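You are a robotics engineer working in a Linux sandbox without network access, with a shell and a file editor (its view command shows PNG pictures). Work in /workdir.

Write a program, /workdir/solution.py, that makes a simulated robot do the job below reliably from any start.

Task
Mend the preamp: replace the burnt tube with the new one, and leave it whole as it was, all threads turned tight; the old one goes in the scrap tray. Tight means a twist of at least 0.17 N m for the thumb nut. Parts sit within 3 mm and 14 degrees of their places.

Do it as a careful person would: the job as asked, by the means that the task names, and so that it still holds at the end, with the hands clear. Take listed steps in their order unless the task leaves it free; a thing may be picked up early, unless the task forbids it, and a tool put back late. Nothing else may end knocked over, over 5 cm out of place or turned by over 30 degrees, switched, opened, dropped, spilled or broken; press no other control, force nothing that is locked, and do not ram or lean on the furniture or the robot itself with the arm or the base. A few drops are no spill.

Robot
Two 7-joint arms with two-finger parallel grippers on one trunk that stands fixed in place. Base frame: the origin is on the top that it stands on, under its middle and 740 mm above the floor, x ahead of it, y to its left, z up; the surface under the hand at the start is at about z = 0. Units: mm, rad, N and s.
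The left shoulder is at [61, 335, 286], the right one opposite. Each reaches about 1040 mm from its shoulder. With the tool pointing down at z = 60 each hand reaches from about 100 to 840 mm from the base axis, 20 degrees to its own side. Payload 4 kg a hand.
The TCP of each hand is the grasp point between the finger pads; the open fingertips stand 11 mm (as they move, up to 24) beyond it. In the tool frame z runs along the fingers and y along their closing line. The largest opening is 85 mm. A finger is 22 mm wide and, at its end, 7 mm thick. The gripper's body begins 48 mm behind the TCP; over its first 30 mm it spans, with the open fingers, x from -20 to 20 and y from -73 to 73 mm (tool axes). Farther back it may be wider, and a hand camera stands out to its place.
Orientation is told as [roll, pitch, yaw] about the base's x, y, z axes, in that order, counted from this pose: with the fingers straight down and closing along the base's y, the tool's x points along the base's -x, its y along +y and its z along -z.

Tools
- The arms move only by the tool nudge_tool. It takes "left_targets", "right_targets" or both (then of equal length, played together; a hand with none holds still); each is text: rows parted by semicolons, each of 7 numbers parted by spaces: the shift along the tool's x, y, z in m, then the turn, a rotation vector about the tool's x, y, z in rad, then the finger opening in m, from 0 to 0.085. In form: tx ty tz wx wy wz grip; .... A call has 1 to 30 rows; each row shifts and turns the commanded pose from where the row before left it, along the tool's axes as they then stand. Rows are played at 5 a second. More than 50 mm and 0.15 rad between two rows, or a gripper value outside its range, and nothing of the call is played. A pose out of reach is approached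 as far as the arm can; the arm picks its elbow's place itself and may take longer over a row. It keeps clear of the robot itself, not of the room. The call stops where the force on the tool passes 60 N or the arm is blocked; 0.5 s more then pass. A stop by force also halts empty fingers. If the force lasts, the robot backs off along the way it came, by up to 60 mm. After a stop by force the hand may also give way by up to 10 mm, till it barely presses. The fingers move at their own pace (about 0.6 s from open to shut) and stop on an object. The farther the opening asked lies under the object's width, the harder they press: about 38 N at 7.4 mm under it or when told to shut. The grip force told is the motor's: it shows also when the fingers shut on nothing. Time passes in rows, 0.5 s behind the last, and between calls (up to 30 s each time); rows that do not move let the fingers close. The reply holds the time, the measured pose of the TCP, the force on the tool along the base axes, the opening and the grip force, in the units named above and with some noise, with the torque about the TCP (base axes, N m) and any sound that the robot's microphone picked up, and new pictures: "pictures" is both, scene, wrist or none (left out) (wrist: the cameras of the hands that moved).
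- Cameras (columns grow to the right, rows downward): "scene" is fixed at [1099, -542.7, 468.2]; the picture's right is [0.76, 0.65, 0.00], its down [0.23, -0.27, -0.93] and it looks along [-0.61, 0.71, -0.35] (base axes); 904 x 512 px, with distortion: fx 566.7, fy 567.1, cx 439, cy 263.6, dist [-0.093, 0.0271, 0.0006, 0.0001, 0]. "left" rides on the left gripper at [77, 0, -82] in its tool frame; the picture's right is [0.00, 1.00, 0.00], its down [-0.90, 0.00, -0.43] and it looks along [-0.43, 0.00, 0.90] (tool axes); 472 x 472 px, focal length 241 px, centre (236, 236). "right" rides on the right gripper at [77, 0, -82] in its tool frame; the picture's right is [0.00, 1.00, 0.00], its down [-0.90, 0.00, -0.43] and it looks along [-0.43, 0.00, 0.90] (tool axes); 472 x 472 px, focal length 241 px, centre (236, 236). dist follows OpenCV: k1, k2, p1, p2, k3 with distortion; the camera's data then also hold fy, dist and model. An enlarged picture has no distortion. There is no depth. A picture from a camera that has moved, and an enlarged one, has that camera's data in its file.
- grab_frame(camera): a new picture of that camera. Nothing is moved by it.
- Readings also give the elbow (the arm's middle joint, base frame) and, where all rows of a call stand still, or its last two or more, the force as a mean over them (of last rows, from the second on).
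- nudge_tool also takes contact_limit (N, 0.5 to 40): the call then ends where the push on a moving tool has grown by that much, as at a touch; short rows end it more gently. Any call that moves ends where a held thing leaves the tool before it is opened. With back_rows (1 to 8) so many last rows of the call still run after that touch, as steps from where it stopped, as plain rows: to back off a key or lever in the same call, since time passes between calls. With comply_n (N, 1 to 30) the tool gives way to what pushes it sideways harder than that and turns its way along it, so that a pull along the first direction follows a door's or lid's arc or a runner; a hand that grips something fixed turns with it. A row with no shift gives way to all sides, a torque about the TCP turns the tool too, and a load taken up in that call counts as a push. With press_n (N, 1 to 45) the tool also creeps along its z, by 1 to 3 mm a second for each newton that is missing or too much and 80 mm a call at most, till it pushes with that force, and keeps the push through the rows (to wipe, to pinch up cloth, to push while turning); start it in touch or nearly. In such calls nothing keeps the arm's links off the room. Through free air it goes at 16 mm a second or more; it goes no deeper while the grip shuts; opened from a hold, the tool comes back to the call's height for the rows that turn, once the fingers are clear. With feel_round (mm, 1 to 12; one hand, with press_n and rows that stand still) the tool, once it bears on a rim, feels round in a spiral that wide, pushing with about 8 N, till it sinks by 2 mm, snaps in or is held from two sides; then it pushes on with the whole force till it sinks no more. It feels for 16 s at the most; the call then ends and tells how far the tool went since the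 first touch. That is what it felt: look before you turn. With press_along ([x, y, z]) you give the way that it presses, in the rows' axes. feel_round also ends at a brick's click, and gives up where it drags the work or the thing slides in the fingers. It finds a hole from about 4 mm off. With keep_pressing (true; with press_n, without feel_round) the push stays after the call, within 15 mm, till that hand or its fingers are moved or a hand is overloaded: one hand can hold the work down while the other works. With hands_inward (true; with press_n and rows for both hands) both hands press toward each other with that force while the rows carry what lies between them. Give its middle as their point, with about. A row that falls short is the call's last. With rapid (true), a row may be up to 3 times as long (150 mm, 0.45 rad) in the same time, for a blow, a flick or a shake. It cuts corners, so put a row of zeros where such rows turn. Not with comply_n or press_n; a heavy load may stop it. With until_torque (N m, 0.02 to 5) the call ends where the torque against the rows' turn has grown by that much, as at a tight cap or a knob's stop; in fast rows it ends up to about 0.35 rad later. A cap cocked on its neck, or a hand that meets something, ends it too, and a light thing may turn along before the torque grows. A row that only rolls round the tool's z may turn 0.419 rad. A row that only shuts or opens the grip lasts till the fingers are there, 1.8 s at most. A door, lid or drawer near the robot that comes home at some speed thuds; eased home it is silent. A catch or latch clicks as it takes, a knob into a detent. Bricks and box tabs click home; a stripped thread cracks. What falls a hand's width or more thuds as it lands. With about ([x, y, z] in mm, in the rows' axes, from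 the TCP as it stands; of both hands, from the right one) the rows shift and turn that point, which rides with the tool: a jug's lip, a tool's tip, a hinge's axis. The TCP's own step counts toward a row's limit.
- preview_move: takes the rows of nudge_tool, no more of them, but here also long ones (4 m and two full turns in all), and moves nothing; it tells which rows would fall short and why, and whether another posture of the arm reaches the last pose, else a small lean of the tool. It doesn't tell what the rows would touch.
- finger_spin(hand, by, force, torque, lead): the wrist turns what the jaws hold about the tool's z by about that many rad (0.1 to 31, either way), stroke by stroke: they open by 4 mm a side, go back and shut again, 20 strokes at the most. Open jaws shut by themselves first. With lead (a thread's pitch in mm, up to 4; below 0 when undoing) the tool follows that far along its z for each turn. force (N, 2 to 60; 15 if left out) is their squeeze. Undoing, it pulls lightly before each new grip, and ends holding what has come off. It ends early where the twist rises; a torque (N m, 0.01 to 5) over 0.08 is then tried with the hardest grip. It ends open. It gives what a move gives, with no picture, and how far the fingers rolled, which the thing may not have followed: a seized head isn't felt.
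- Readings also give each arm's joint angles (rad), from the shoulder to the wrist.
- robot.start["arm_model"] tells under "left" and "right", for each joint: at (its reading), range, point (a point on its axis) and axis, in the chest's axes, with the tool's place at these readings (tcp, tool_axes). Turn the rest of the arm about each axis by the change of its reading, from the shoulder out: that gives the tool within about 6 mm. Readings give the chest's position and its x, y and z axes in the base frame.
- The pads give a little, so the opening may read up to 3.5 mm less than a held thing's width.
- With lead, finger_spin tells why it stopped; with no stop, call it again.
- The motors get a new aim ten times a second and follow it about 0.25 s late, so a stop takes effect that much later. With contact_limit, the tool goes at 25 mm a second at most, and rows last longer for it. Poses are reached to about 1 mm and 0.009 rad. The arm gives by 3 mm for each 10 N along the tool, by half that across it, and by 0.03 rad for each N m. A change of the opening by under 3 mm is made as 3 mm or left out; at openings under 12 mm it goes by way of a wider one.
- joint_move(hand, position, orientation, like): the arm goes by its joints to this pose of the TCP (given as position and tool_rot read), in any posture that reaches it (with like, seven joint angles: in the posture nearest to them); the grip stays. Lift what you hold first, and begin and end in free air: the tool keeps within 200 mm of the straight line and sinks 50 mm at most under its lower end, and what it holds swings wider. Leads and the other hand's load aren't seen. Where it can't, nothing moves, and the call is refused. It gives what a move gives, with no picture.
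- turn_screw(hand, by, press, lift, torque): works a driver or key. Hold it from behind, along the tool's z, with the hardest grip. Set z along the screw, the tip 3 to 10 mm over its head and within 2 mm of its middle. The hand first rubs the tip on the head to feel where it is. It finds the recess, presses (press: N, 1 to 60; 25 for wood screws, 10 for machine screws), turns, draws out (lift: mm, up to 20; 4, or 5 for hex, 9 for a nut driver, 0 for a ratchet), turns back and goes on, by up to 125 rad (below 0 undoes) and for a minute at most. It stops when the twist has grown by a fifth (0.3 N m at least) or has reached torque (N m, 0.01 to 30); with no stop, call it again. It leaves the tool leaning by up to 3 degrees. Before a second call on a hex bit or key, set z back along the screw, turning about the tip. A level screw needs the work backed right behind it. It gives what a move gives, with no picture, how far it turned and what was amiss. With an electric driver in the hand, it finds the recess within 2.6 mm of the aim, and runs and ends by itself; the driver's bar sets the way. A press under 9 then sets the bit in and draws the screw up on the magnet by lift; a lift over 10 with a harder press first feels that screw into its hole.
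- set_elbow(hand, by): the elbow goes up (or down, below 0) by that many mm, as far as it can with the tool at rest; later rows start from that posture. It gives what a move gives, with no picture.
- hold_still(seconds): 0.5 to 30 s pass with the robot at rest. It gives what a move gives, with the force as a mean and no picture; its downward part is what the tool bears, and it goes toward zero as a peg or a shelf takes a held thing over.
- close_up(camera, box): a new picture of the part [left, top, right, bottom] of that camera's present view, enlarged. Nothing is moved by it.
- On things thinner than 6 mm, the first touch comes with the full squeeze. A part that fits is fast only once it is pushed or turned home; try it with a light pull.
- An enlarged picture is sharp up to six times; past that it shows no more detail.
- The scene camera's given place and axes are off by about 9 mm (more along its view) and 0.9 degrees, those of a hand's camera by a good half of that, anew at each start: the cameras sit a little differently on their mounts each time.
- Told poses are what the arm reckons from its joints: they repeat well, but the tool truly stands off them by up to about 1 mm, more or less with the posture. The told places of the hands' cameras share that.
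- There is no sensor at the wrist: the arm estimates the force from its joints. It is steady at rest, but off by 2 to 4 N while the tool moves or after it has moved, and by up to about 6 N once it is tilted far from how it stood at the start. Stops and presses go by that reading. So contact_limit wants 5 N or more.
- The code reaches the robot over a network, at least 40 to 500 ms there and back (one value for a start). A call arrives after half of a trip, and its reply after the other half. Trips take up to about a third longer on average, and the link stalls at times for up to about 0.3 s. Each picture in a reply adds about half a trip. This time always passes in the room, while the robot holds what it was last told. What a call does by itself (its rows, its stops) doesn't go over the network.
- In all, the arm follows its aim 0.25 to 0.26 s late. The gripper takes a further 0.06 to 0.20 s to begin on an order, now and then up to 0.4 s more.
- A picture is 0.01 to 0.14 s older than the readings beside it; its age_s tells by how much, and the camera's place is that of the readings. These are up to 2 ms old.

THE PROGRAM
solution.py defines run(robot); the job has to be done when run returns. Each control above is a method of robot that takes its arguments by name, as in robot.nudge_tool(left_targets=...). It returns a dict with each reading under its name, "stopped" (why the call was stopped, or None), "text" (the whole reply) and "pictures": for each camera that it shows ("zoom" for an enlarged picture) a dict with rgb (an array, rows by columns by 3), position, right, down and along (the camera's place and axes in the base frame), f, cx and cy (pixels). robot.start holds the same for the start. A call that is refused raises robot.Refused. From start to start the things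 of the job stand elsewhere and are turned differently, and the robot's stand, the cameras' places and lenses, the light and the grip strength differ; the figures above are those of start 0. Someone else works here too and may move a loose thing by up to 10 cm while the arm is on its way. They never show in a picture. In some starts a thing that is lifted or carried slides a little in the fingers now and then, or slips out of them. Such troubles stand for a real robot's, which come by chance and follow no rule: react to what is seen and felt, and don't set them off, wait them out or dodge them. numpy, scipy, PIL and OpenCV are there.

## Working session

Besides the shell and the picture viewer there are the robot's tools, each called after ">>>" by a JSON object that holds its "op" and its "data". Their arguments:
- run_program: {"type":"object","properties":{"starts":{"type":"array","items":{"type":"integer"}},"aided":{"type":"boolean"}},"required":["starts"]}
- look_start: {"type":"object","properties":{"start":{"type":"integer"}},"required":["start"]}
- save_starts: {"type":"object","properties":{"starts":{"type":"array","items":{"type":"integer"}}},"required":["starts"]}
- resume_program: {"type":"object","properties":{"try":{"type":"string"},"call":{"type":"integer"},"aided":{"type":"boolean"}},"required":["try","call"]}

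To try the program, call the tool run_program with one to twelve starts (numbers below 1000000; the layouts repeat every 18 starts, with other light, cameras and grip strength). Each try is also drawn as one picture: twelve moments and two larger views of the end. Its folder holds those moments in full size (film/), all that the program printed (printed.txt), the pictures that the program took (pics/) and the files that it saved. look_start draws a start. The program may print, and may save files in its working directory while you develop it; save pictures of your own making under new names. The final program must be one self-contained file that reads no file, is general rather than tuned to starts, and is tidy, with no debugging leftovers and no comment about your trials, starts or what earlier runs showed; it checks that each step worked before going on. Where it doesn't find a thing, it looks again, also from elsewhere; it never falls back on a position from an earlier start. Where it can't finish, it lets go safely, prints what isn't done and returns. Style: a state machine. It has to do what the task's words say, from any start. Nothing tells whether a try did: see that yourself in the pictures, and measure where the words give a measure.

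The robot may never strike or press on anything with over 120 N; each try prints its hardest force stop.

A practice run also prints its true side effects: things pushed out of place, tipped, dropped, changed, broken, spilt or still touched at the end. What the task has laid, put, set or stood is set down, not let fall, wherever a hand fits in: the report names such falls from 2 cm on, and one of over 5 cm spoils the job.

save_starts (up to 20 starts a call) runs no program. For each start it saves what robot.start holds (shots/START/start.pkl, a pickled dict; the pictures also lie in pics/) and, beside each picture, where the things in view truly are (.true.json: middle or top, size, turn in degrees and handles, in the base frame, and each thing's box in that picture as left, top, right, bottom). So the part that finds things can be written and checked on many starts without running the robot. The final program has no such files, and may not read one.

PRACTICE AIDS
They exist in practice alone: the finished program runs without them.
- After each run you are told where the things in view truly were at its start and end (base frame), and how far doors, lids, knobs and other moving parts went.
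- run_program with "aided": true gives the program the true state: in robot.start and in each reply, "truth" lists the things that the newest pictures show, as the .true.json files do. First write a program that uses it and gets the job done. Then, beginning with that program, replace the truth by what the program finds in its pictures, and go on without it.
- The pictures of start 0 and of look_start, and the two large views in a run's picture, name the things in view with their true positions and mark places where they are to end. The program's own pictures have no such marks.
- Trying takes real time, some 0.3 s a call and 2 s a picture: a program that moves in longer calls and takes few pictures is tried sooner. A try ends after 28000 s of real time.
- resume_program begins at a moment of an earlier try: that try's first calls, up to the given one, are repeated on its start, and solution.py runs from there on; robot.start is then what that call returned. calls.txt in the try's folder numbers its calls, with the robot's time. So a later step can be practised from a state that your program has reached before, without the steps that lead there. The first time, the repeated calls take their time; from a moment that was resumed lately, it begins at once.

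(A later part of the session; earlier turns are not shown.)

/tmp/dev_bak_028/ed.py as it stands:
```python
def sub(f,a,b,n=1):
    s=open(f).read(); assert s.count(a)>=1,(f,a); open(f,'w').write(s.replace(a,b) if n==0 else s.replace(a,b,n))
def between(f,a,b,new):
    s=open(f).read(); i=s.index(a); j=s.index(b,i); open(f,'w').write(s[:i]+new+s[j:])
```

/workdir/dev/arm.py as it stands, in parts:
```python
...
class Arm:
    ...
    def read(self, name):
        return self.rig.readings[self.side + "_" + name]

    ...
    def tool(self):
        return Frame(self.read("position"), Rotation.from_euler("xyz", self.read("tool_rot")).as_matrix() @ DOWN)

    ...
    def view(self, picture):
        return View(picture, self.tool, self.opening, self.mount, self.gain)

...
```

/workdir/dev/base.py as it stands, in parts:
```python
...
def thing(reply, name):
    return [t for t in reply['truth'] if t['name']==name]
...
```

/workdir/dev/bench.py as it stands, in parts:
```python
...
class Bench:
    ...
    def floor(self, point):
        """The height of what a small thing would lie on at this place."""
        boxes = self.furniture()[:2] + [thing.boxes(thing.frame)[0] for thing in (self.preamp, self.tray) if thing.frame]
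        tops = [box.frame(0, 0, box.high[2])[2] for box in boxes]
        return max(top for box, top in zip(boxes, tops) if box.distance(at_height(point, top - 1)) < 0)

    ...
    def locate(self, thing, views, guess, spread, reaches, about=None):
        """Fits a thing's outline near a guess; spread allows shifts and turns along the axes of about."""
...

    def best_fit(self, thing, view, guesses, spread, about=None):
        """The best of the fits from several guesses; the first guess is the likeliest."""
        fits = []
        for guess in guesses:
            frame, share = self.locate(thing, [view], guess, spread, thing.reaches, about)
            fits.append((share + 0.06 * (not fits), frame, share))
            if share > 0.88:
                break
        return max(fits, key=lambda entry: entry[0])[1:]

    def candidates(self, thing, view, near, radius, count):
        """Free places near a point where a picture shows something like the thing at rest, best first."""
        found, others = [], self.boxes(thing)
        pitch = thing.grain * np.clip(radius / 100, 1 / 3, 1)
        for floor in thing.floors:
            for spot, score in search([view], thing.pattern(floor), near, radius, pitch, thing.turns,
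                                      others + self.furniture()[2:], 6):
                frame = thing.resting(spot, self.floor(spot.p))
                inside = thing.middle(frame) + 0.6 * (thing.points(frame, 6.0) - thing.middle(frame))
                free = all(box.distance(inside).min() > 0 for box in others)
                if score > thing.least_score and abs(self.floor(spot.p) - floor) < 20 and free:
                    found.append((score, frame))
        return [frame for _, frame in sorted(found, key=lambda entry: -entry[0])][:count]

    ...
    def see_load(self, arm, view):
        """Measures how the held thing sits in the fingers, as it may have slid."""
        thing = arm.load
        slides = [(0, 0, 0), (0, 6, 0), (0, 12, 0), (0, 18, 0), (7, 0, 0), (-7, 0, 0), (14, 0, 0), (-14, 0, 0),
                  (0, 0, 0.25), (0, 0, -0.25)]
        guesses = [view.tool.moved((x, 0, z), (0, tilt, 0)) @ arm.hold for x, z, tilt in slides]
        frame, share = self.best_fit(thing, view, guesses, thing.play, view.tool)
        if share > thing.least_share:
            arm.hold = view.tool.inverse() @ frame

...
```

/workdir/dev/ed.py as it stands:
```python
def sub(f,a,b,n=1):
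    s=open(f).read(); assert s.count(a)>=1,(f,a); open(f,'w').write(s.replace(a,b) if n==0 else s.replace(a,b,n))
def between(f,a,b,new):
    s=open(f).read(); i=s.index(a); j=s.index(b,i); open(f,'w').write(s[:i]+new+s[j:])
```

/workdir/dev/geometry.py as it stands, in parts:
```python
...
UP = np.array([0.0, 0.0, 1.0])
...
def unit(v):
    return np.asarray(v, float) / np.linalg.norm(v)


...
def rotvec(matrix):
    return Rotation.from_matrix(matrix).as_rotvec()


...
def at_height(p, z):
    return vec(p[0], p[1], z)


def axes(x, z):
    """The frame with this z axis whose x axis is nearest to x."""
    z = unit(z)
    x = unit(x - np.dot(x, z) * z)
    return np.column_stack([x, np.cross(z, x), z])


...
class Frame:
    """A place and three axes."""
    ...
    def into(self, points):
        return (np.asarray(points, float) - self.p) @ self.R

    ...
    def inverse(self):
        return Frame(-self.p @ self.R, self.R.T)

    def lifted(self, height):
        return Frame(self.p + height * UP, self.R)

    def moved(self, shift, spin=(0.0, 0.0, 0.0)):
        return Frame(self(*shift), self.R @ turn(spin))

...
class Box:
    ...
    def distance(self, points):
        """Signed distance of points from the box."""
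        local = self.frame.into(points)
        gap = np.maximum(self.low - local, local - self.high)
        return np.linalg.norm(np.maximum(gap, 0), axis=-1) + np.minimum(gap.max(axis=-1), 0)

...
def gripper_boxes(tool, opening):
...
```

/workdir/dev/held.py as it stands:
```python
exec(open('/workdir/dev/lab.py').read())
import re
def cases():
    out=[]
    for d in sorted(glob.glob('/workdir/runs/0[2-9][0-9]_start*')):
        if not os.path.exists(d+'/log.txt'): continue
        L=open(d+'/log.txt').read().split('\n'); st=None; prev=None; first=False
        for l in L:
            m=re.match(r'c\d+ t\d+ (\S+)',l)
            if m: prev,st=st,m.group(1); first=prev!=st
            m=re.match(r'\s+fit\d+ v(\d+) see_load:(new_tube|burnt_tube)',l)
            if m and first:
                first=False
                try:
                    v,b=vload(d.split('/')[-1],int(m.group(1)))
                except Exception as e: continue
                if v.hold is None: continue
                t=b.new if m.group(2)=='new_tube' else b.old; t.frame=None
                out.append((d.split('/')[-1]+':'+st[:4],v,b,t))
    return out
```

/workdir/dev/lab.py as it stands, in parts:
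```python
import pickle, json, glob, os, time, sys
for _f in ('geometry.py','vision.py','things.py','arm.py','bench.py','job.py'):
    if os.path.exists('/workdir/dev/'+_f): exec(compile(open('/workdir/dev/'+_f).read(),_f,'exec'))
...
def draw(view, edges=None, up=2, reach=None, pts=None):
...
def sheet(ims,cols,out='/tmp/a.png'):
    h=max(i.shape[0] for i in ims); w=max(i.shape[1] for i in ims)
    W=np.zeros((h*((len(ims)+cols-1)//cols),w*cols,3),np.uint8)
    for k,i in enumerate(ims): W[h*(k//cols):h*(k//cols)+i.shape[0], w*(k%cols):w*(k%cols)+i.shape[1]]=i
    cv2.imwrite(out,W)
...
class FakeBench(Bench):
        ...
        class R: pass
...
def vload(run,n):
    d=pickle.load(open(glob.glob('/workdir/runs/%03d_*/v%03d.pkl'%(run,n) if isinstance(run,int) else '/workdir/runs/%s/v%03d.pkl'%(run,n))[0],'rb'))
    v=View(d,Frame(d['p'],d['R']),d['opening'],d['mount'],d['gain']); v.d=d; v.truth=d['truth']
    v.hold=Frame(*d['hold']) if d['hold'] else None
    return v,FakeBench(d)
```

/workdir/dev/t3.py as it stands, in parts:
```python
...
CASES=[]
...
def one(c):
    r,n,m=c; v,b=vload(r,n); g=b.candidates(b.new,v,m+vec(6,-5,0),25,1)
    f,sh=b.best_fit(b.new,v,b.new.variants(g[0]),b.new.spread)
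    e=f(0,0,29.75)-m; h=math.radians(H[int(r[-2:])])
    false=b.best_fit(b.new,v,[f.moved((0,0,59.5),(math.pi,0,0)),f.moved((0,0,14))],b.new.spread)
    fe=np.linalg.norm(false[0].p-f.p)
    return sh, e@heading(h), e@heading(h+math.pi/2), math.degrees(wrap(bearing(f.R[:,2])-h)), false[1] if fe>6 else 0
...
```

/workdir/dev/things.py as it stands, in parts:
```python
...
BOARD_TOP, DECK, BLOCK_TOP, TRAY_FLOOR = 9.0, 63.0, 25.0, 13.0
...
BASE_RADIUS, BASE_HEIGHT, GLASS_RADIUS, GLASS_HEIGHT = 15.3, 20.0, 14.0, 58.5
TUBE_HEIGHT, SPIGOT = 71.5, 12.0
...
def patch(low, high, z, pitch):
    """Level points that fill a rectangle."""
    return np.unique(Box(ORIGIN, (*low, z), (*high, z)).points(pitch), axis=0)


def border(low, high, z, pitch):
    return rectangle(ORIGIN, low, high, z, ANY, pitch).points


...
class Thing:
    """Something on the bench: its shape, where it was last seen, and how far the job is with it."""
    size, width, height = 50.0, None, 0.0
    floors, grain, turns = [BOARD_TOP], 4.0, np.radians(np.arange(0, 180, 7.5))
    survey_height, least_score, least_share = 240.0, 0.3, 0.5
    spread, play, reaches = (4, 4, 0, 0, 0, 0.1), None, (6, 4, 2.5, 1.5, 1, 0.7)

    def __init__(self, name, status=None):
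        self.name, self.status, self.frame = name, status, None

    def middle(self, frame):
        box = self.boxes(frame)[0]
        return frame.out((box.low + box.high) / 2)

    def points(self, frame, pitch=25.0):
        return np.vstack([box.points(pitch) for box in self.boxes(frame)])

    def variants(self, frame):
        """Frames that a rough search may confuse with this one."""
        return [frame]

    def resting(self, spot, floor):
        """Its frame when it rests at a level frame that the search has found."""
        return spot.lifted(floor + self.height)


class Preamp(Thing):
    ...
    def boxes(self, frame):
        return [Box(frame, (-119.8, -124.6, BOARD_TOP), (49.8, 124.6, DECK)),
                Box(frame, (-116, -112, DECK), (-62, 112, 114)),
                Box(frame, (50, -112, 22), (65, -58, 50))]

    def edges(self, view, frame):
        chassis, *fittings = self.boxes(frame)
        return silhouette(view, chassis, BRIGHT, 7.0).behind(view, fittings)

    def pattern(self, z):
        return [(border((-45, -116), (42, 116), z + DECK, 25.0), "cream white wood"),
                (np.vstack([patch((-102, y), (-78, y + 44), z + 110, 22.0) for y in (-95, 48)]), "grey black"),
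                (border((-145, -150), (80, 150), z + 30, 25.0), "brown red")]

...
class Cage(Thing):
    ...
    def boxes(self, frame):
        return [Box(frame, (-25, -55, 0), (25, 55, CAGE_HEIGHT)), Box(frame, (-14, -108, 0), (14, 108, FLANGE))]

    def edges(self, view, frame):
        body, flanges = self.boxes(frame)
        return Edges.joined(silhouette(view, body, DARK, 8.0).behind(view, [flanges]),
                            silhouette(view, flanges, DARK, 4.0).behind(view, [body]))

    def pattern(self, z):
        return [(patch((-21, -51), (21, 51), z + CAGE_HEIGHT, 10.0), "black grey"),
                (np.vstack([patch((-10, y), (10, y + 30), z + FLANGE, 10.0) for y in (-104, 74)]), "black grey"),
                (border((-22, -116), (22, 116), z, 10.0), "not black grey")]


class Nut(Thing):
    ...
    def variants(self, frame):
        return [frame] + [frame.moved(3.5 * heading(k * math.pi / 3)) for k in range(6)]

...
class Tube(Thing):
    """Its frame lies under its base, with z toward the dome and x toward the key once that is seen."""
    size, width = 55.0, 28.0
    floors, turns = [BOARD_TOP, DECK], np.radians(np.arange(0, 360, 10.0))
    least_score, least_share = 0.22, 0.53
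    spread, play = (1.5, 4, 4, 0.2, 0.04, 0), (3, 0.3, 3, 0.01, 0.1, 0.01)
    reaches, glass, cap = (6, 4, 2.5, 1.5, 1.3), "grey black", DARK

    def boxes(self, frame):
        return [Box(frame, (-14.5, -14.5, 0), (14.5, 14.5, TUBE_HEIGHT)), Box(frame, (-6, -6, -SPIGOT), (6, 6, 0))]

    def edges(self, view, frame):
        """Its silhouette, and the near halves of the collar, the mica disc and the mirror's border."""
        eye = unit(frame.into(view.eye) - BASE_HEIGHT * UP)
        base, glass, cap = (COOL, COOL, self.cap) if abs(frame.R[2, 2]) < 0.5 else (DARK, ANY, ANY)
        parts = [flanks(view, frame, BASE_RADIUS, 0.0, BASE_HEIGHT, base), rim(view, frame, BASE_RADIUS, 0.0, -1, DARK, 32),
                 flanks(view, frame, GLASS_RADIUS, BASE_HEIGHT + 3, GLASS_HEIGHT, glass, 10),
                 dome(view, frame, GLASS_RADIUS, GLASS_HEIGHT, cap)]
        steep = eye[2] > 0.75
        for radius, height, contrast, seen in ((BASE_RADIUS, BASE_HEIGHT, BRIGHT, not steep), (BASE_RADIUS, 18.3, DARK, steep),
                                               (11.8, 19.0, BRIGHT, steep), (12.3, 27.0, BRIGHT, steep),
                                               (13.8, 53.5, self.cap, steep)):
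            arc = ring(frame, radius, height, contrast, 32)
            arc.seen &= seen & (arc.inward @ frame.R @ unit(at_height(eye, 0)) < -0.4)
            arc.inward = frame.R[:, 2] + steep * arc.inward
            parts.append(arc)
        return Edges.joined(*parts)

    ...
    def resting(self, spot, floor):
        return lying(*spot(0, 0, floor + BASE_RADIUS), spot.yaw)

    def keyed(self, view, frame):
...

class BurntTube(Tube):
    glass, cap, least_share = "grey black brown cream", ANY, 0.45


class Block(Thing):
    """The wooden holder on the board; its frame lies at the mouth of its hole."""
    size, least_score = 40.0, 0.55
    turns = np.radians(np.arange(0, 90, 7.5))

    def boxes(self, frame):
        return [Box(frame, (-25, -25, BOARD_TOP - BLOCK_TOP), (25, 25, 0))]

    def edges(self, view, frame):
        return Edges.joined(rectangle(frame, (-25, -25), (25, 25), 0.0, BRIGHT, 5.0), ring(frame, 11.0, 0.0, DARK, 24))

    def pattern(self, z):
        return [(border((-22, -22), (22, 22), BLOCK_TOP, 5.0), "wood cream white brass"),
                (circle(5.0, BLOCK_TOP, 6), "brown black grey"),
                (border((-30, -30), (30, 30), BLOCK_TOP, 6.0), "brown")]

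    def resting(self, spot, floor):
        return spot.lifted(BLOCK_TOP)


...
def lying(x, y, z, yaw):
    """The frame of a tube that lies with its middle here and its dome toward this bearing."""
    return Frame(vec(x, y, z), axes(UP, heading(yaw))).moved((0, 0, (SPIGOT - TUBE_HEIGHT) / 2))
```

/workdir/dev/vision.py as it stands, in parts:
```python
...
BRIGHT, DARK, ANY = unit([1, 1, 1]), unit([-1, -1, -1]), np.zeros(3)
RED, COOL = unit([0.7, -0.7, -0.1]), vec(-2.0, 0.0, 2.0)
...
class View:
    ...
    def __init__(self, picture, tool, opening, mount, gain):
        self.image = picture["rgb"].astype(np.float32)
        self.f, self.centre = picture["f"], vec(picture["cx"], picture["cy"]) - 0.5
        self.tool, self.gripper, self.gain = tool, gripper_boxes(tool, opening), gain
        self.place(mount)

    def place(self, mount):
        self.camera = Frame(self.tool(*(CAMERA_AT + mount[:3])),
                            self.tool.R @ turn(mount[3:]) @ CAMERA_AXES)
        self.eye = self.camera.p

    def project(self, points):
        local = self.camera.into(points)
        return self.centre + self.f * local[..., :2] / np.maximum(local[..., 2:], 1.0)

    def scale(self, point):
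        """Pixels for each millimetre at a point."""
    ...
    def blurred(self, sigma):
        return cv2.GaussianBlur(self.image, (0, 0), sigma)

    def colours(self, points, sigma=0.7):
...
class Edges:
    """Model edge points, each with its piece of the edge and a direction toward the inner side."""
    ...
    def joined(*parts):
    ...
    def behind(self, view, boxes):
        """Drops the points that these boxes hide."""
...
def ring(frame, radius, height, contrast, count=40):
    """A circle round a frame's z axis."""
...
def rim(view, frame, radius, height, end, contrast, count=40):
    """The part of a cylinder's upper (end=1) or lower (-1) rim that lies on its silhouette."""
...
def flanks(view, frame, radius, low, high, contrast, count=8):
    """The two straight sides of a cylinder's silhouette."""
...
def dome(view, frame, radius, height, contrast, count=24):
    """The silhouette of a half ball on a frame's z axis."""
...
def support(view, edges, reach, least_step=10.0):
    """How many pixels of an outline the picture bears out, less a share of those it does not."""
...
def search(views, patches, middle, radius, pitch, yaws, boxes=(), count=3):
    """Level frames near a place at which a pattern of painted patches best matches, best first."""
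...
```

View /tmp/a.png

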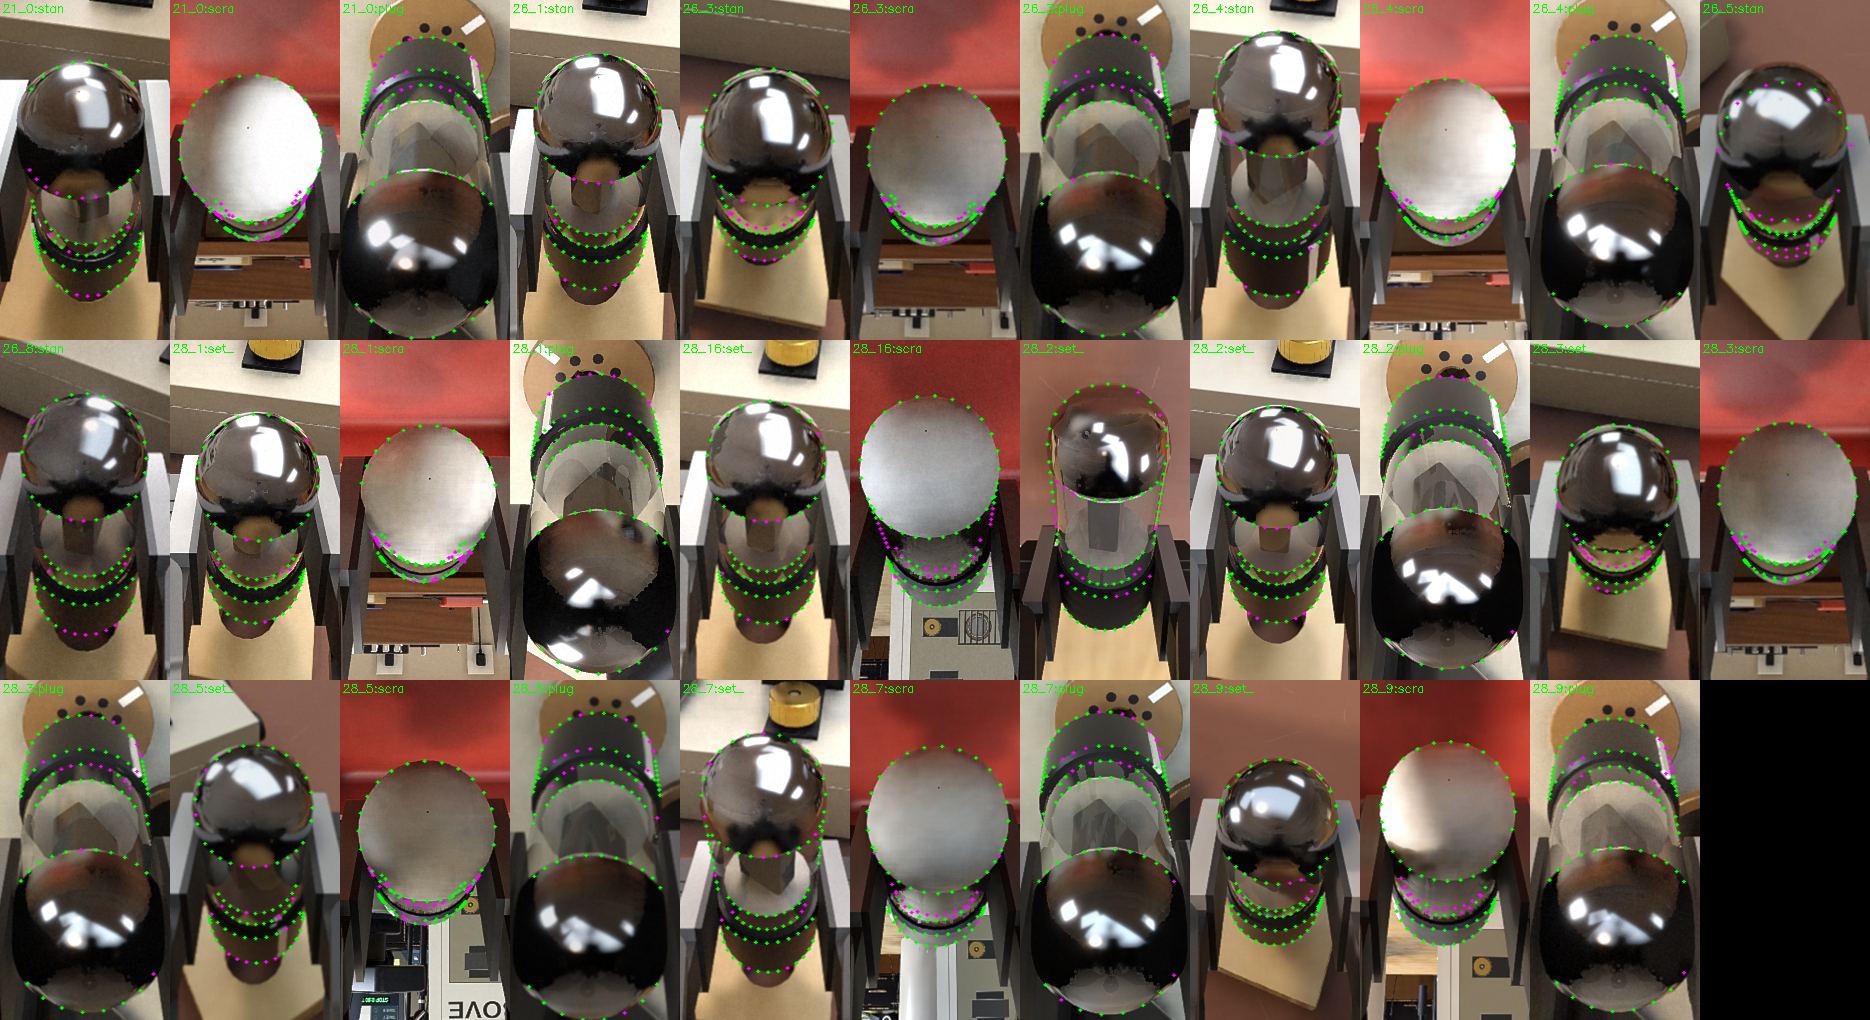

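```bash
cd /workdir/dev && cat t3.py && python3 - <<'E'
from ed import *
sub('vision.py','''        self.tool, self.gripper, self.gain = tool, gripper_boxes(tool, opening), gain
''','''        self.tool, self.gripper, self.gain, self.blurs = tool, gripper_boxes(tool, opening), gain, {}
''')
sub('vision.py','''        return cv2.GaussianBlur(self.image, (0, 0), sigma)
''','''        sigma = round(sigma, 1)
        if sigma not in self.blurs:
            self.blurs[sigma] = cv2.GaussianBlur(self.image, (0, 0), sigma)
        return self.blurs[sigma]
''')
between('bench.py','    def best_fit(','    def candidates(','''    def best_fit(self, thing, view, guesses, spread, about=None):
        """Fits from the first guess, which is the likeliest, and unless that is good from the best of the others."""
        others = self.boxes(thing)

        def merit(frame, reach=thing.reaches[-1]):
            return support(view, thing.edges(view, frame).behind(view, others), reach) / view.scale(frame.p)

        fits = [self.locate(thing, [view], guesses[0], spread, thing.reaches, about)]
        if fits[0][1] < thing.good_share:
            for guess in sorted(guesses[1:], key=lambda guess: -merit(guess, 3.0))[:14]:
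                fits.append(self.locate(thing, [view], guess, spread, thing.reaches, about))
        merits = [merit(frame) for frame, _ in fits]
        merits[0] += 0.15 * abs(merits[0])
        return fits[int(np.argmax(merits))]

''')
sub('things.py','survey_height, least_score, least_share = 240.0, 0.3, 0.5','survey_height, least_score, least_share, good_share = 240.0, 0.3, 0.5, 0.76')
between('bench.py','        slides = [(0, 0, 0)','        frame, share = self.best_fit(thing, view, guesses, thing.play','''        slides = [(0, 0, 0), *itertools.product(range(-15, 16, 5), range(-4, 21, 4), (-0.3, -0.2, -0.1, 0, 0.1, 0.2, 0.3))]
        guesses = [view.tool.moved((x, 0, z), (0, tilt, 0)) @ arm.hold for x, z, tilt in slides]
''')
E
cat > t10.py <<'E'
exec(open('/workdir/dev/held.py').read())
C=[c for c in cases() if 'scra' not in c[0]]
rng=np.random.default_rng(int(sys.argv[1]))
class A: pass
bad=0;N=0
for n,v,b,t in C:
    a=A(); a.load=t; a.hold=v.hold; t0=time.time(); b.see_load(a,v); ref=v.tool@a.hold; out='%s %s %.1fs'%(n,(v.tool@v.hold).into(ref.p),time.time()-t0)
    for k in range(2):
        x,z,tilt=rng.uniform(-10,10),rng.uniform(-14,2),rng.uniform(-.2,.2)
        a.hold=v.tool.inverse()@v.tool.moved((x,0,z),(0,tilt,0))@v.tool.inverse()@ref
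        t0=time.time(); b.see_load(a,v); f=v.tool@a.hold
        d=np.hypot(*ref.into(f.p)[:2]); an=np.degrees(np.linalg.norm(rotvec(f.R@ref.R.T))); N+=1; bad+=d>2 or an>4
        out+=' | d%.1f z%.1f a%.0f %.1fs'%(d,ref.into(f.p)[2],an,time.time()-t0)
    print(out)
print(bad,N)
E
time python3 t10.py 0
```

```text
exec(open('/workdir/dev/lab.py').read())
import ast
from multiprocessing import Pool
CASES=[]
for s in range(18,26):
    r='027_start%d'%s; L=open('/workdir/runs/%s/log.txt'%r).read().split('\n')
    T=ast.literal_eval([l for l in L if l.startswith('TUBE')][0][5:]); m=vec(*T['centre'])
    CASES+=[(r,int(l.split()[1]),m) for l in L if l.startswith('CLOSE')]
H={18:-3,19:100,20:-90,21:136,22:-4.5,23:-99,24:-1,25:4}
def one(c):
    r,n,m=c; v,b=vload(r,n); g=b.candidates(b.new,v,m+vec(6,-5,0),25,1)
    f,sh=b.best_fit(b.new,v,b.new.variants(g[0]),b.new.spread)
    e=f(0,0,29.75)-m; h=math.radians(H[int(r[-2:])])
    false=b.best_fit(b.new,v,[f.moved((0,0,59.5),(math.pi,0,0)),f.moved((0,0,14))],b.new.spread)
    fe=np.linalg.norm(false[0].p-f.p)
    return sh, e@heading(h), e@heading(h+math.pi/2), math.degrees(wrap(bearing(f.R[:,2])-h)), false[1] if fe>6 else 0
def test(name):
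    with Pool(8) as p: R=np.array(p.map(one,CASES))
    print(name,'share min %.2f mean %.2f'%(R[:,0].min(),R[:,0].mean()),'max err',abs(R[:,1:4]).max(0),'rms',R[:,1:4].std(0),'false max %.2f'%R[:,4].max(), 'gap min %.2f'%(R[:,0]-R[:,4]).min())
def variant(base,glass,rm,dm):
    def edges(self, view, frame):
        collar = ring(frame, BASE_RADIUS, BASE_HEIGHT, DARK, 32)
        sight = collar.points - view.eye
        collar.seen &= (sight * collar.inward).sum(axis=1) > 0.3 * np.linalg.norm(sight, axis=1)
        collar.inward = np.broadcast_to(-frame.R[:, 2], collar.points.shape)
        return Edges.joined(flanks(view, frame, BASE_RADIUS, 0.0, BASE_HEIGHT, base), collar, rim(view, frame, BASE_RADIUS, 0.0, -1, rm, 32),
                            flanks(view, frame, GLASS_RADIUS, BASE_HEIGHT + 3, GLASS_HEIGHT, glass, 10), dome(view, frame, GLASS_RADIUS, GLASS_HEIGHT, dm))
    Tube.edges=edges
if __name__=='__main__':
  for re in ((6,4,2.5,1.5,1,0.7),(6,4,2.5,1.5,1.5)):
    Tube.reaches=re
    for nm,a in dict(old=(DARK,ANY,DARK,ANY),cool=(COOL,COOL,DARK,ANY),coolbase=(COOL,ANY,DARK,ANY),any=(ANY,ANY,DARK,ANY),cool2=(2*COOL,2*COOL,DARK,ANY),cool3=(2*COOL,2*COOL,DARK,DARK)).items():
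        variant(*a); test(nm+str(re[-1]))
021_start0:stan [ 1.35  0.48 -0.43] 0.1s | d0.2 z1.0 a1 3.2s | d0.2 z1.0 a1 3.2s
021_start0:plug [-0.1   0.62 -0.44] 0.1s | d0.0 z0.1 a0 0.1s | d0.1 z-0.4 a0 3.8s
026_start1:stan [-0.95  0.04 -1.56] 0.1s | d0.1 z0.8 a1 3.3s | d0.1 z0.6 a0 3.2s
026_start3:stan [-0.5  -0.19  0.39] 0.1s | d0.1 z-0.1 a0 3.2s | d4.3 z1.0 a13 3.0s
026_start3:plug [ 0.49  0.09 -0.5 ] 0.1s | d0.1 z-0.4 a0 3.5s | d0.1 z-0.3 a0 3.3s
026_start4:stan [2.22 0.33 2.37] 0.1s | d0.2 z0.7 a1 3.1s | d0.7 z1.5 a1 0.1s
026_start4:plug [ 0.98 -0.25 -0.82] 0.1s | d0.3 z0.8 a0 3.4s | d0.1 z0.2 a0 3.3s
026_start5:stan [-0.18 -0.25 -2.32] 3.1s | d3.9 z2.6 a12 3.1s | d1.1 z4.6 a7 3.2s
026_start6:stan [-23.02  -0.58   2.66] 3.1s | d4.3 z-4.6 a7 2.9s | d2.2 z-1.7 a6 2.9s
026_start8:stan [-0.24 -0.25 -2.05] 0.1s | d0.1 z-0.2 a0 2.8s | d0.2 z-0.8 a0 3.0s
028_start1:set_ [-0.3   0.2  -0.38] 0.1s | d0.1 z0.6 a0 2.9s | d0.1 z0.4 a0 2.6s
028_start1:plug [ 0.34 -0.76 -0.08] 0.1s | d0.2 z-0.9 a1 0.1s | d0.1 z0.3 a0 3.2s
028_start16:set_ [-0.42  0.52 -0.49] 0.1s | d0.1 z-0.4 a0 0.1s | d0.1 z0.7 a1 0.1s
028_start2:set_ [ 0.94  0.11 -0.57] 0.1s | d0.1 z-0.1 a0 2.9s | d0.1 z0.3 a0 2.8s
028_start2:set_ [-0.84  0.28 -0.27] 0.1s | d0.1 z0.2 a0 0.1s | d0.1 z-0.0 a0 2.9s
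028_start2:plug [-0.04 -0.02 -1.22] 0.1s | d0.1 z0.4 a0 3.1s | d0.1 z0.5 a0 3.0s
028_start3:set_ [-0.97  0.14  0.33] 0.1s | d3.3 z-1.4 a9 2.8s | d0.3 z4.9 a2 0.1s
028_start3:plug [ 0.05  0.27 -0.96] 0.1s | d0.1 z0.3 a0 3.0s | d0.1 z0.3 a0 2.9s
028_start5:set_ [-0.21 -0.37 -1.21] 0.1s | d0.0 z0.1 a0 2.7s | d0.2 z0.8 a0 3.0s
028_start5:plug [ 0.15  0.34 -0.98] 0.1s | d0.1 z-0.9 a1 3.1s | d0.1 z0.5 a1 2.9s
028_start7:set_ [2.69 0.13 0.95] 0.1s | d0.1 z0.0 a0 3.0s | d0.1 z0.2 a0 2.9s
028_start7:plug [ 0.67  1.59 -0.52] 0.1s | d0.1 z-0.1 a0 3.0s | d0.1 z0.0 a0 3.0s
028_start9:set_ [ 2.13 -0.19 -2.02] 0.1s | d0.4 z1.9 a0 0.1s | d0.1 z-0.4 a0 0.1s
028_start9:plug [-0.32  0.74 -0.57] 0.1s | d0.1 z0.9 a1 2.7s | d0.1 z0.1 a0 0.1s
6 48
real	2m5.866s
user	2m5.359s
sys	0m0.622s
```

```bash
cd /workdir/dev && cat > t11.py <<'E'
__name__='x'
exec(open('/workdir/dev/t3.py').read())
R=np.array([one(c) for c in CASES]); print(R.T)
E
time python3 t11.py; cat > /tmp/q.py <<'E'
exec(open('/workdir/dev/lab.py').read())
import re
ims=[]
for d in sorted(glob.glob('/workdir/runs/028_*')):
    L=open(d+'/log.txt').read(); run=d.split('/')[-1]
    for n in sorted(set(re.findall(r'v(\d+) take_lying_tube:new',L)))[:1]:
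        v,b=vload(run,int(n)); t=b.new; g=t.frame
        f,s=b.locate(t,[v],g,t.spread,t.reaches)
        f2,s2=b.best_fit(t,v,t.variants(g)[:7],t.spread)
        print(run,n,'%.2f'%s,g.into(f.p),'%.2f'%s2,g.into(f2.p))
        ims.append(draw(v,t.edges(v,f),1,1.3)[40:440,130:342])
sheet([cv2.resize(i,None,fx=1.1,fy=1.1) for i in ims],8)
E
python3 /tmp/q.py
```

```text
[[ 0.76  0.93  0.69  0.88  0.83  0.78  0.76  0.79  0.67  0.8   0.89  0.78  0.79  0.9   0.76  0.93  0.81  0.74  0.63  0.94  0.83  0.8   0.88  0.84]
 [ 0.05  1.22  0.07  0.27  0.08  0.72  1.39  1.18  2.66  1.4   0.46  1.73  0.54  0.63  0.83  1.04  0.31  1.02  1.45  1.65  0.77  0.09  1.04  1.39]
 [ 0.14  0.2   1.13  1.78  0.62  0.57 -0.45 -0.67 -0.31  0.01 -0.18 -0.53  0.2  -0.45  0.61  1.47  1.41  1.37 -1.13 -1.47  0.14  0.34  0.15  0.32]
 [ 0.03 -0.13  1.14  1.21 -0.03 -0.44  0.12 -1.28  0.79 -0.13  0.18  0.52 -0.27 -0.41 -0.11  0.2  -0.33 -0.48  0.13  1.12 -0.29  0.09 -0.39 -0.89]
 [ 0.42  0.37  0.42  0.46  0.51  0.53  0.34  0.53  0.41  0.45  0.34  0.44  0.47  0.4   0.39  0.49  0.54  0.42  0.47  0.37  0.43  0.41  0.37  0.34]]
028_start1 009 0.75 [-1.02  0.4  -2.51] 0.75 [-1.02  0.4  -2.51]
028_start10 009 0.60 [-0.3  -1.01  1.63] 0.62 [-0.06 -3.05  2.25]
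028_start16 009 0.69 [-0.64  1.03 -1.23] 0.69 [-0.64  1.03 -1.23]
028_start2 014 0.57 [-0.39 -0.38  0.69] 0.57 [-0.39 -0.38  0.69]
028_start3 009 0.71 [ 2.45  1.93 -3.16] 0.71 [ 2.45  1.93 -3.16]
028_start5 009 0.54 [ 0.15 -0.44  0.13] 0.54 [ 0.15 -0.44  0.13]
028_start7 015 0.81 [ 0.81  0.35 -1.48] 0.81 [ 0.81  0.35 -1.48]
028_start9 009 0.83 [ 1.01  0.33 -0.48] 0.83 [ 1.01  0.33 -0.48]
real	0m21.781s
user	0m21.577s
sys	0m0.360s
```

View /tmp/a.png

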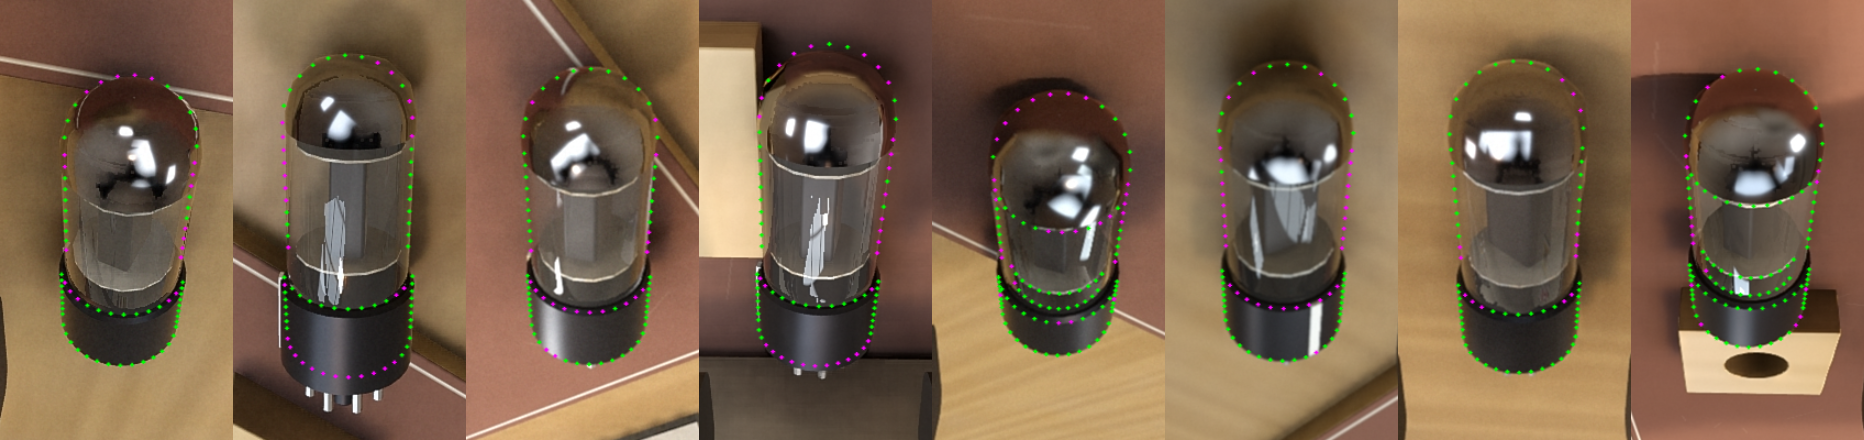

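```bash
cd /workdir/dev && python3 - <<'E'
from ed import *
sub('things.py','''        steep = eye[2] > 0.75
        for radius, height, contrast, seen in ((BASE_RADIUS, BASE_HEIGHT, BRIGHT, not steep), (BASE_RADIUS, 18.3, DARK, steep),
                                               (11.8, 19.0, BRIGHT, steep), (12.3, 27.0, BRIGHT, steep),
                                               (13.8, 53.5, self.cap, steep)):
''','''        steep = eye[2] > 0.45
        for radius, height, contrast, seen in ((BASE_RADIUS, BASE_HEIGHT, BRIGHT, not steep), (BASE_RADIUS, 18.3, DARK, steep),
                                               (11.8, 19.0, BRIGHT, eye[2] > 0.75), (12.3, 27.0, BRIGHT, True),
                                               (13.8, 53.5, self.cap, True)):
''')
sub('things.py','''        """Its frame when it rests at a level frame that the search has found."""
        return spot.lifted(floor + self.height)''','''        """Its frame when it rests at a level frame that the search has found; floor tells the heights there."""
        return spot.lifted(floor(spot.p) + self.height)''')
sub('things.py','''        return lying(*spot(0, 0, floor + BASE_RADIUS), spot.yaw)
''','''        base, dome = (spot(x, 0, max(floor(spot.p), min(floor(spot(x, 0, 0)), BOARD_TOP)) + BASE_RADIUS) for x in (-28, 28))
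        return Frame((base + dome) / 2, axes(UP, dome - base)).moved((0, 0, (SPIGOT - TUBE_HEIGHT) / 2))
''')
sub('things.py','spread, play = (1.5, 4, 4, 0.2, 0.04, 0)','spread, play = (1.5, 4, 4, 0.2, 0.06, 0)')
sub('bench.py','''                frame = thing.resting(spot, self.floor(spot.p))
                inside = thing.middle(frame) + 0.6 * (thing.points(frame, 6.0) - thing.middle(frame))
                free = all(box.distance(inside).min() > 0 for box in others)
                if score > thing.least_score and abs(self.floor(spot.p) - floor) < 20 and free:
''','''                frame = thing.resting(spot, self.floor)
                inside = thing.middle(frame) + 0.6 * (thing.points(frame, 6.0) - thing.middle(frame))
                free = thing is self.tray or all(box.distance(inside).min() > 0 for box in others)
                on_table = self.station.into(spot.p)[0] < 215
                if score > thing.least_score and abs(self.floor(spot.p) - floor) < 20 and free and on_table:
''')
E
python3 t11.py; python3 /tmp/q.py; cp /tmp/a.png /tmp/b.png;  cat > /tmp/q2.py <<'E'
exec(open('/workdir/dev/lab.py').read())
import re
ims=[]
for run,st in (('028_start1','inspect'),('028_start2','inspect'),('028_start5','inspect')):
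    L=open('/workdir/runs/%s/log.txt'%run).read()
    n=int(re.findall(r' v(\d+) ',L[:L.index(st)])[-1])+1
    v,b=vload(run,n); t=b.old; truth=t.frame; t.frame=None
    _,b0=vload(run,n-1); b.tray.frame=b0.tray.frame
    for fl in t.floors[:1]: print([(np.round(s.p-t.middle(truth))[:2],round(sc,2)) for s,sc in search([v],t.pattern(fl),t.middle(truth),240,4,t.turns,b.boxes(t),4)])
    c=b.candidates(t,v,t.middle(truth),240,2); print(run,n,[t.middle(f)-t.middle(truth) for f in c])
    q=v.project(t.middle(truth)).astype(int); im=draw(v,t.edges(v,truth),3,1.3)[3*(q[1]-60):3*(q[1]+60),3*(q[0]-60):3*(q[0]+60)]; ims.append(im)
sheet(ims,3,'/tmp/c.png')
a=cv2.imread('/tmp/b.png'); c=cv2.imread('/tmp/c.png'); sheet([a,c],1)
E
python3 /tmp/q2.py
```

```text
[[ 0.79  0.93  0.69  0.88  0.77  0.83  0.76  0.87  0.7   0.75  0.82  0.84  0.73  0.88  0.74  0.84  0.77  0.77  0.73  0.91  0.83  0.82  0.9   0.84]
 [-0.17  1.04  0.11  0.42  0.23  1.38  0.8   1.25  1.02  1.54  0.35  2.2   0.03  0.42  0.73  1.02  0.33  0.49  0.79  1.54  0.76 -0.01  0.86  1.04]
 [ 0.16  0.03  0.55  1.76  0.48  0.47 -0.52 -0.72 -0.66  0.91 -0.19 -1.13  0.19 -0.64 -0.19  1.35  1.4   1.56 -1.13 -1.62 -0.22  0.29  0.02  0.6 ]
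 [-0.09 -0.15  0.07  1.02 -0.39 -0.85  1.21 -1.49 -0.19  0.09  0.14 -0.67 -0.27 -0.45  1.28  0.09 -0.38 -0.75 -0.18  0.97 -0.02  0.07 -0.15 -0.95]
 [ 0.32  0.35  0.36  0.5   0.4   0.45  0.31  0.38  0.31  0.42  0.3   0.54  0.37  0.31  0.41  0.44  0.51  0.4   0.36  0.35  0.41  0.38  0.3   0.36]]
028_start1 009 0.76 [-0.27  0.4  -0.82] 0.76 [-0.27  0.4  -0.82]
028_start10 009 0.56 [ 0.9  -1.14  1.56] 0.56 [ 0.9  -1.14  1.56]
028_start16 009 0.83 [-0.76  0.97 -1.88] 0.83 [-0.76  0.97 -1.88]
028_start2 014 0.75 [ 0.52 -0.5  -0.28] 0.75 [ 0.52 -0.5  -0.28]
028_start3 009 0.72 [ 2.42  1.93 -3.42] 0.72 [ 2.42  1.93 -3.42]
028_start5 009 0.74 [-0.09 -0.5  -1.03] 0.74 [-0.09 -0.5  -1.03]
028_start7 015 0.82 [ 1.42  0.38 -0.52] 0.82 [ 1.42  0.38 -0.52]
028_start9 009 0.84 [ 1.01  0.35 -0.85] 0.84 [ 1.01  0.35 -0.85]
[(array([  60., -108.]), 0.54), (array([-76.,  40.]), 0.53), (array([ 68., -64.]), 0.52), (array([-72., -52.]), 0.52)]
028_start1 59 [array([ -21.91, -153.04,   48.06]), array([  30.  , -148.  ,   48.06])]
[(array([  60., -112.]), 0.54), (array([-76.,  40.]), 0.51), (array([ 80., -52.]), 0.51), (array([84., 36.]), 0.51)]
028_start2 70 [array([ -17.91, -157.04,   47.87]), array([  29.91, -157.04,   47.87])]
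[(array([-8., -4.]), 0.58), (array([-32., -92.]), 0.57), (array([-88., -36.]), 0.56), (array([88., -4.]), 0.52)]
028_start5 57 [array([119. , -90.8,  50.2]), array([-5. ,  1.2,  0.2])]
```

View /tmp/a.png

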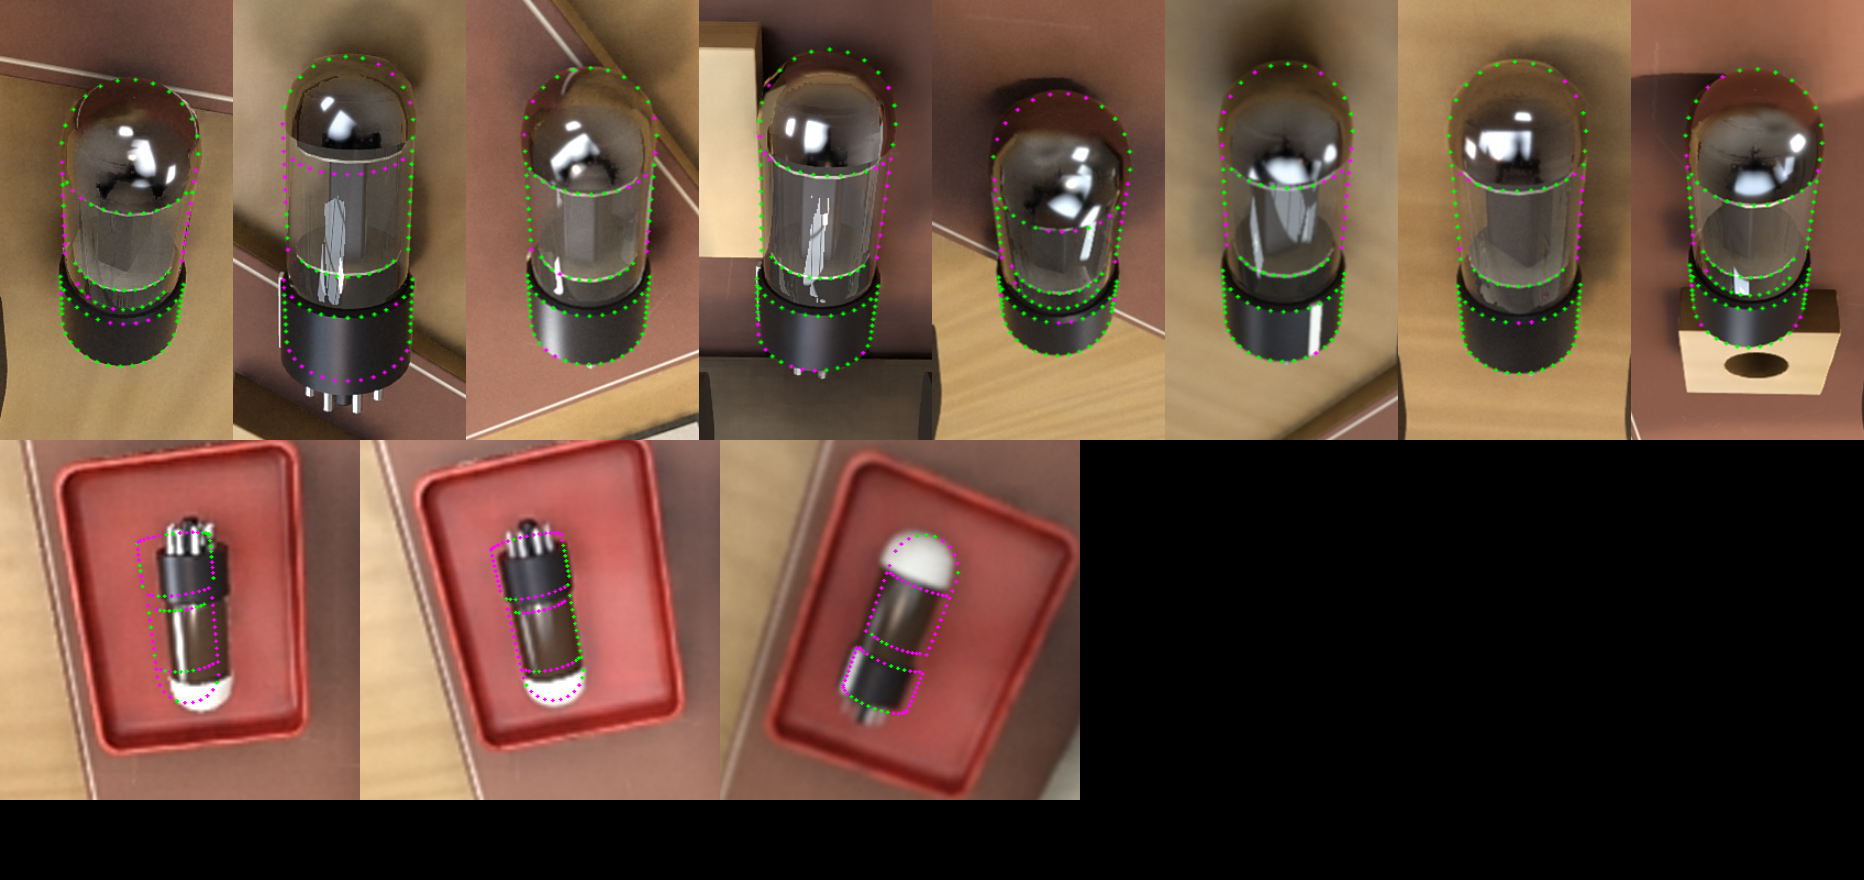

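```bash
cd /workdir/dev && python3 - <<'E'
from ed import *
between('things.py','''    reaches, glass, cap =''','''    def variants(self, frame):
        flipped''','''    reaches, glass, cap = (6, 4, 2.5, 1.5, 1.3), COOL, DARK
    # Circles round the axis: radius, height, contrast toward the dome, and the steepness of sight that shows them.
    bands = [(BASE_RADIUS, BASE_HEIGHT, BRIGHT, -1, 0.45), (BASE_RADIUS, 18.3, DARK, 0.45, 1),
             (11.8, 19.0, BRIGHT, 0.75, 1), (12.3, 27.0, BRIGHT, -1, 1), (13.8, 53.5, DARK, -1, 1)]

    def boxes(self, frame):
        return [Box(frame, (-14.5, -14.5, 0), (14.5, 14.5, TUBE_HEIGHT)), Box(frame, (-6, -6, -SPIGOT), (6, 6, 0))]

    def edges(self, view, frame):
        eye = unit(frame.into(view.eye) - BASE_HEIGHT * UP)
        base, glass, cap = (COOL, self.glass, self.cap) if abs(frame.R[2, 2]) < 0.5 else (DARK, ANY, ANY)
        parts = [flanks(view, frame, BASE_RADIUS, 0.0, BASE_HEIGHT, base),
                 rim(view, frame, BASE_RADIUS, 0.0, -1, DARK, 32),
                 flanks(view, frame, GLASS_RADIUS, BASE_HEIGHT + 3, GLASS_HEIGHT, glass, 10),
                 dome(view, frame, GLASS_RADIUS, GLASS_HEIGHT, cap)]
        for radius, height, contrast, flattest, steepest in self.bands:
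            arc = ring(frame, radius, height, contrast, 32)
            arc.seen &= (arc.inward @ frame.R @ unit(at_height(eye, 0)) < -0.4) & (flattest < eye[2] <= steepest)
            arc.inward = frame.R[:, 2] + (eye[2] > 0.45) * arc.inward
            parts.append(arc)
        return Edges.joined(*parts)

    def pattern(self, z):
        return [(patch((-27, -11), (-12, 11), z + 14, 5.0), "black"),
                (patch((-5, -7), (34, 7), z + 14, 5.0), "grey black"),
                (border((-44, -20), (46, 20), z + 14, 6.0), "not grey black")]

''')
between('things.py','class BurntTube','class Block','''class BurntTube(Tube):
    """Its glass is sooty and its mirror has turned white."""
    floors, glass, cap, least_score, least_share = [BOARD_TOP, DECK], DARK, ANY, 0.35, 0.5
    bands = [(BASE_RADIUS, 18.3, DARK, 0.45, 1), (GLASS_RADIUS, 56.0, BRIGHT, -1, 1)]

    def pattern(self, z):
        return [(patch((-27, -11), (-12, 11), z + 14, 5.0), "black grey"),
                (patch((-5, -9), (20, 9), z + 14, 5.0), "not white cream wood red"),
                (patch((30, -7), (36, 7), z + 14, 5.0), "white cream"),
                (border((-44, -20), (46, 20), z + 14, 6.0), "not grey black")]


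''')
E
python3 /tmp/q2.py; cat > /tmp/q.py <<'E'
exec(open('/workdir/dev/lab.py').read())
import re
C=[]
for d in sorted(glob.glob('/workdir/runs/02[68]_*')):
    L=open(d+'/log.txt').read().split('inspect')[0]; run=d.split('/')[-1]
    for n in re.findall(r'v(\d+) recognise:scrap',L):
        v,b=vload(run,int(n))
        if int(n)<8:
            _,b=vload(run,8); v.place(vload(run,4 if int(n)<4 else 8)[0].d['mount']) 
            if int(n)<4: continue
            v.place(vload(run,7)[0].d['mount'])
        if run.endswith('t16'): continue
        g=b.tray.frame; b.tray.frame=None
        if g is None: continue
        _,b8=vload(run,8); C.append((run,int(n),v,b,b8.preamp.frame.moved((5,215,13))))
ims=[]
for run,n,v,b,g in C:
    if n>8: ims.append(draw(v,b.tray.edges(v,g),1,2))
sheet(ims[:8],4)
E
python3 /tmp/q.py
```

```text
[(array([ 0., -8.]), 0.74), (array([ 124., -200.]), 0.42), (array([ 124., -164.]), 0.42), (array([ 36., -84.]), 0.39)]
028_start1 59 [array([-6.  , -8.  , -1.94]), array([ 130.  , -200.  ,   -5.94])]
[(array([0., 0.]), 0.74), (array([ 124., -200.]), 0.39), (array([ 40., -84.]), 0.36), (array([  4., -84.]), 0.34)]
028_start2 70 [array([-6.  ,  0.  , -2.13]), array([ 130.  , -200.  ,   -6.13])]
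[(array([-8., -4.]), 0.83), (array([-240., -216.]), 0.48), (array([-140., -228.]), 0.47), (array([ 76., -40.]), 0.43)]
028_start5 57 [array([-3.4 , -0.14,  0.2 ]), array([220.6 , -48.14,  -3.8 ])]Traceback (most recent call last):
  File "/tmp/q.py", line 19, in <module>
    sheet(ims[:8],4)
    ~~~~~^^^^^^^^^^^
  File "<string>", line 31, in sheet
ValueError: max() iterable argument is empty
```

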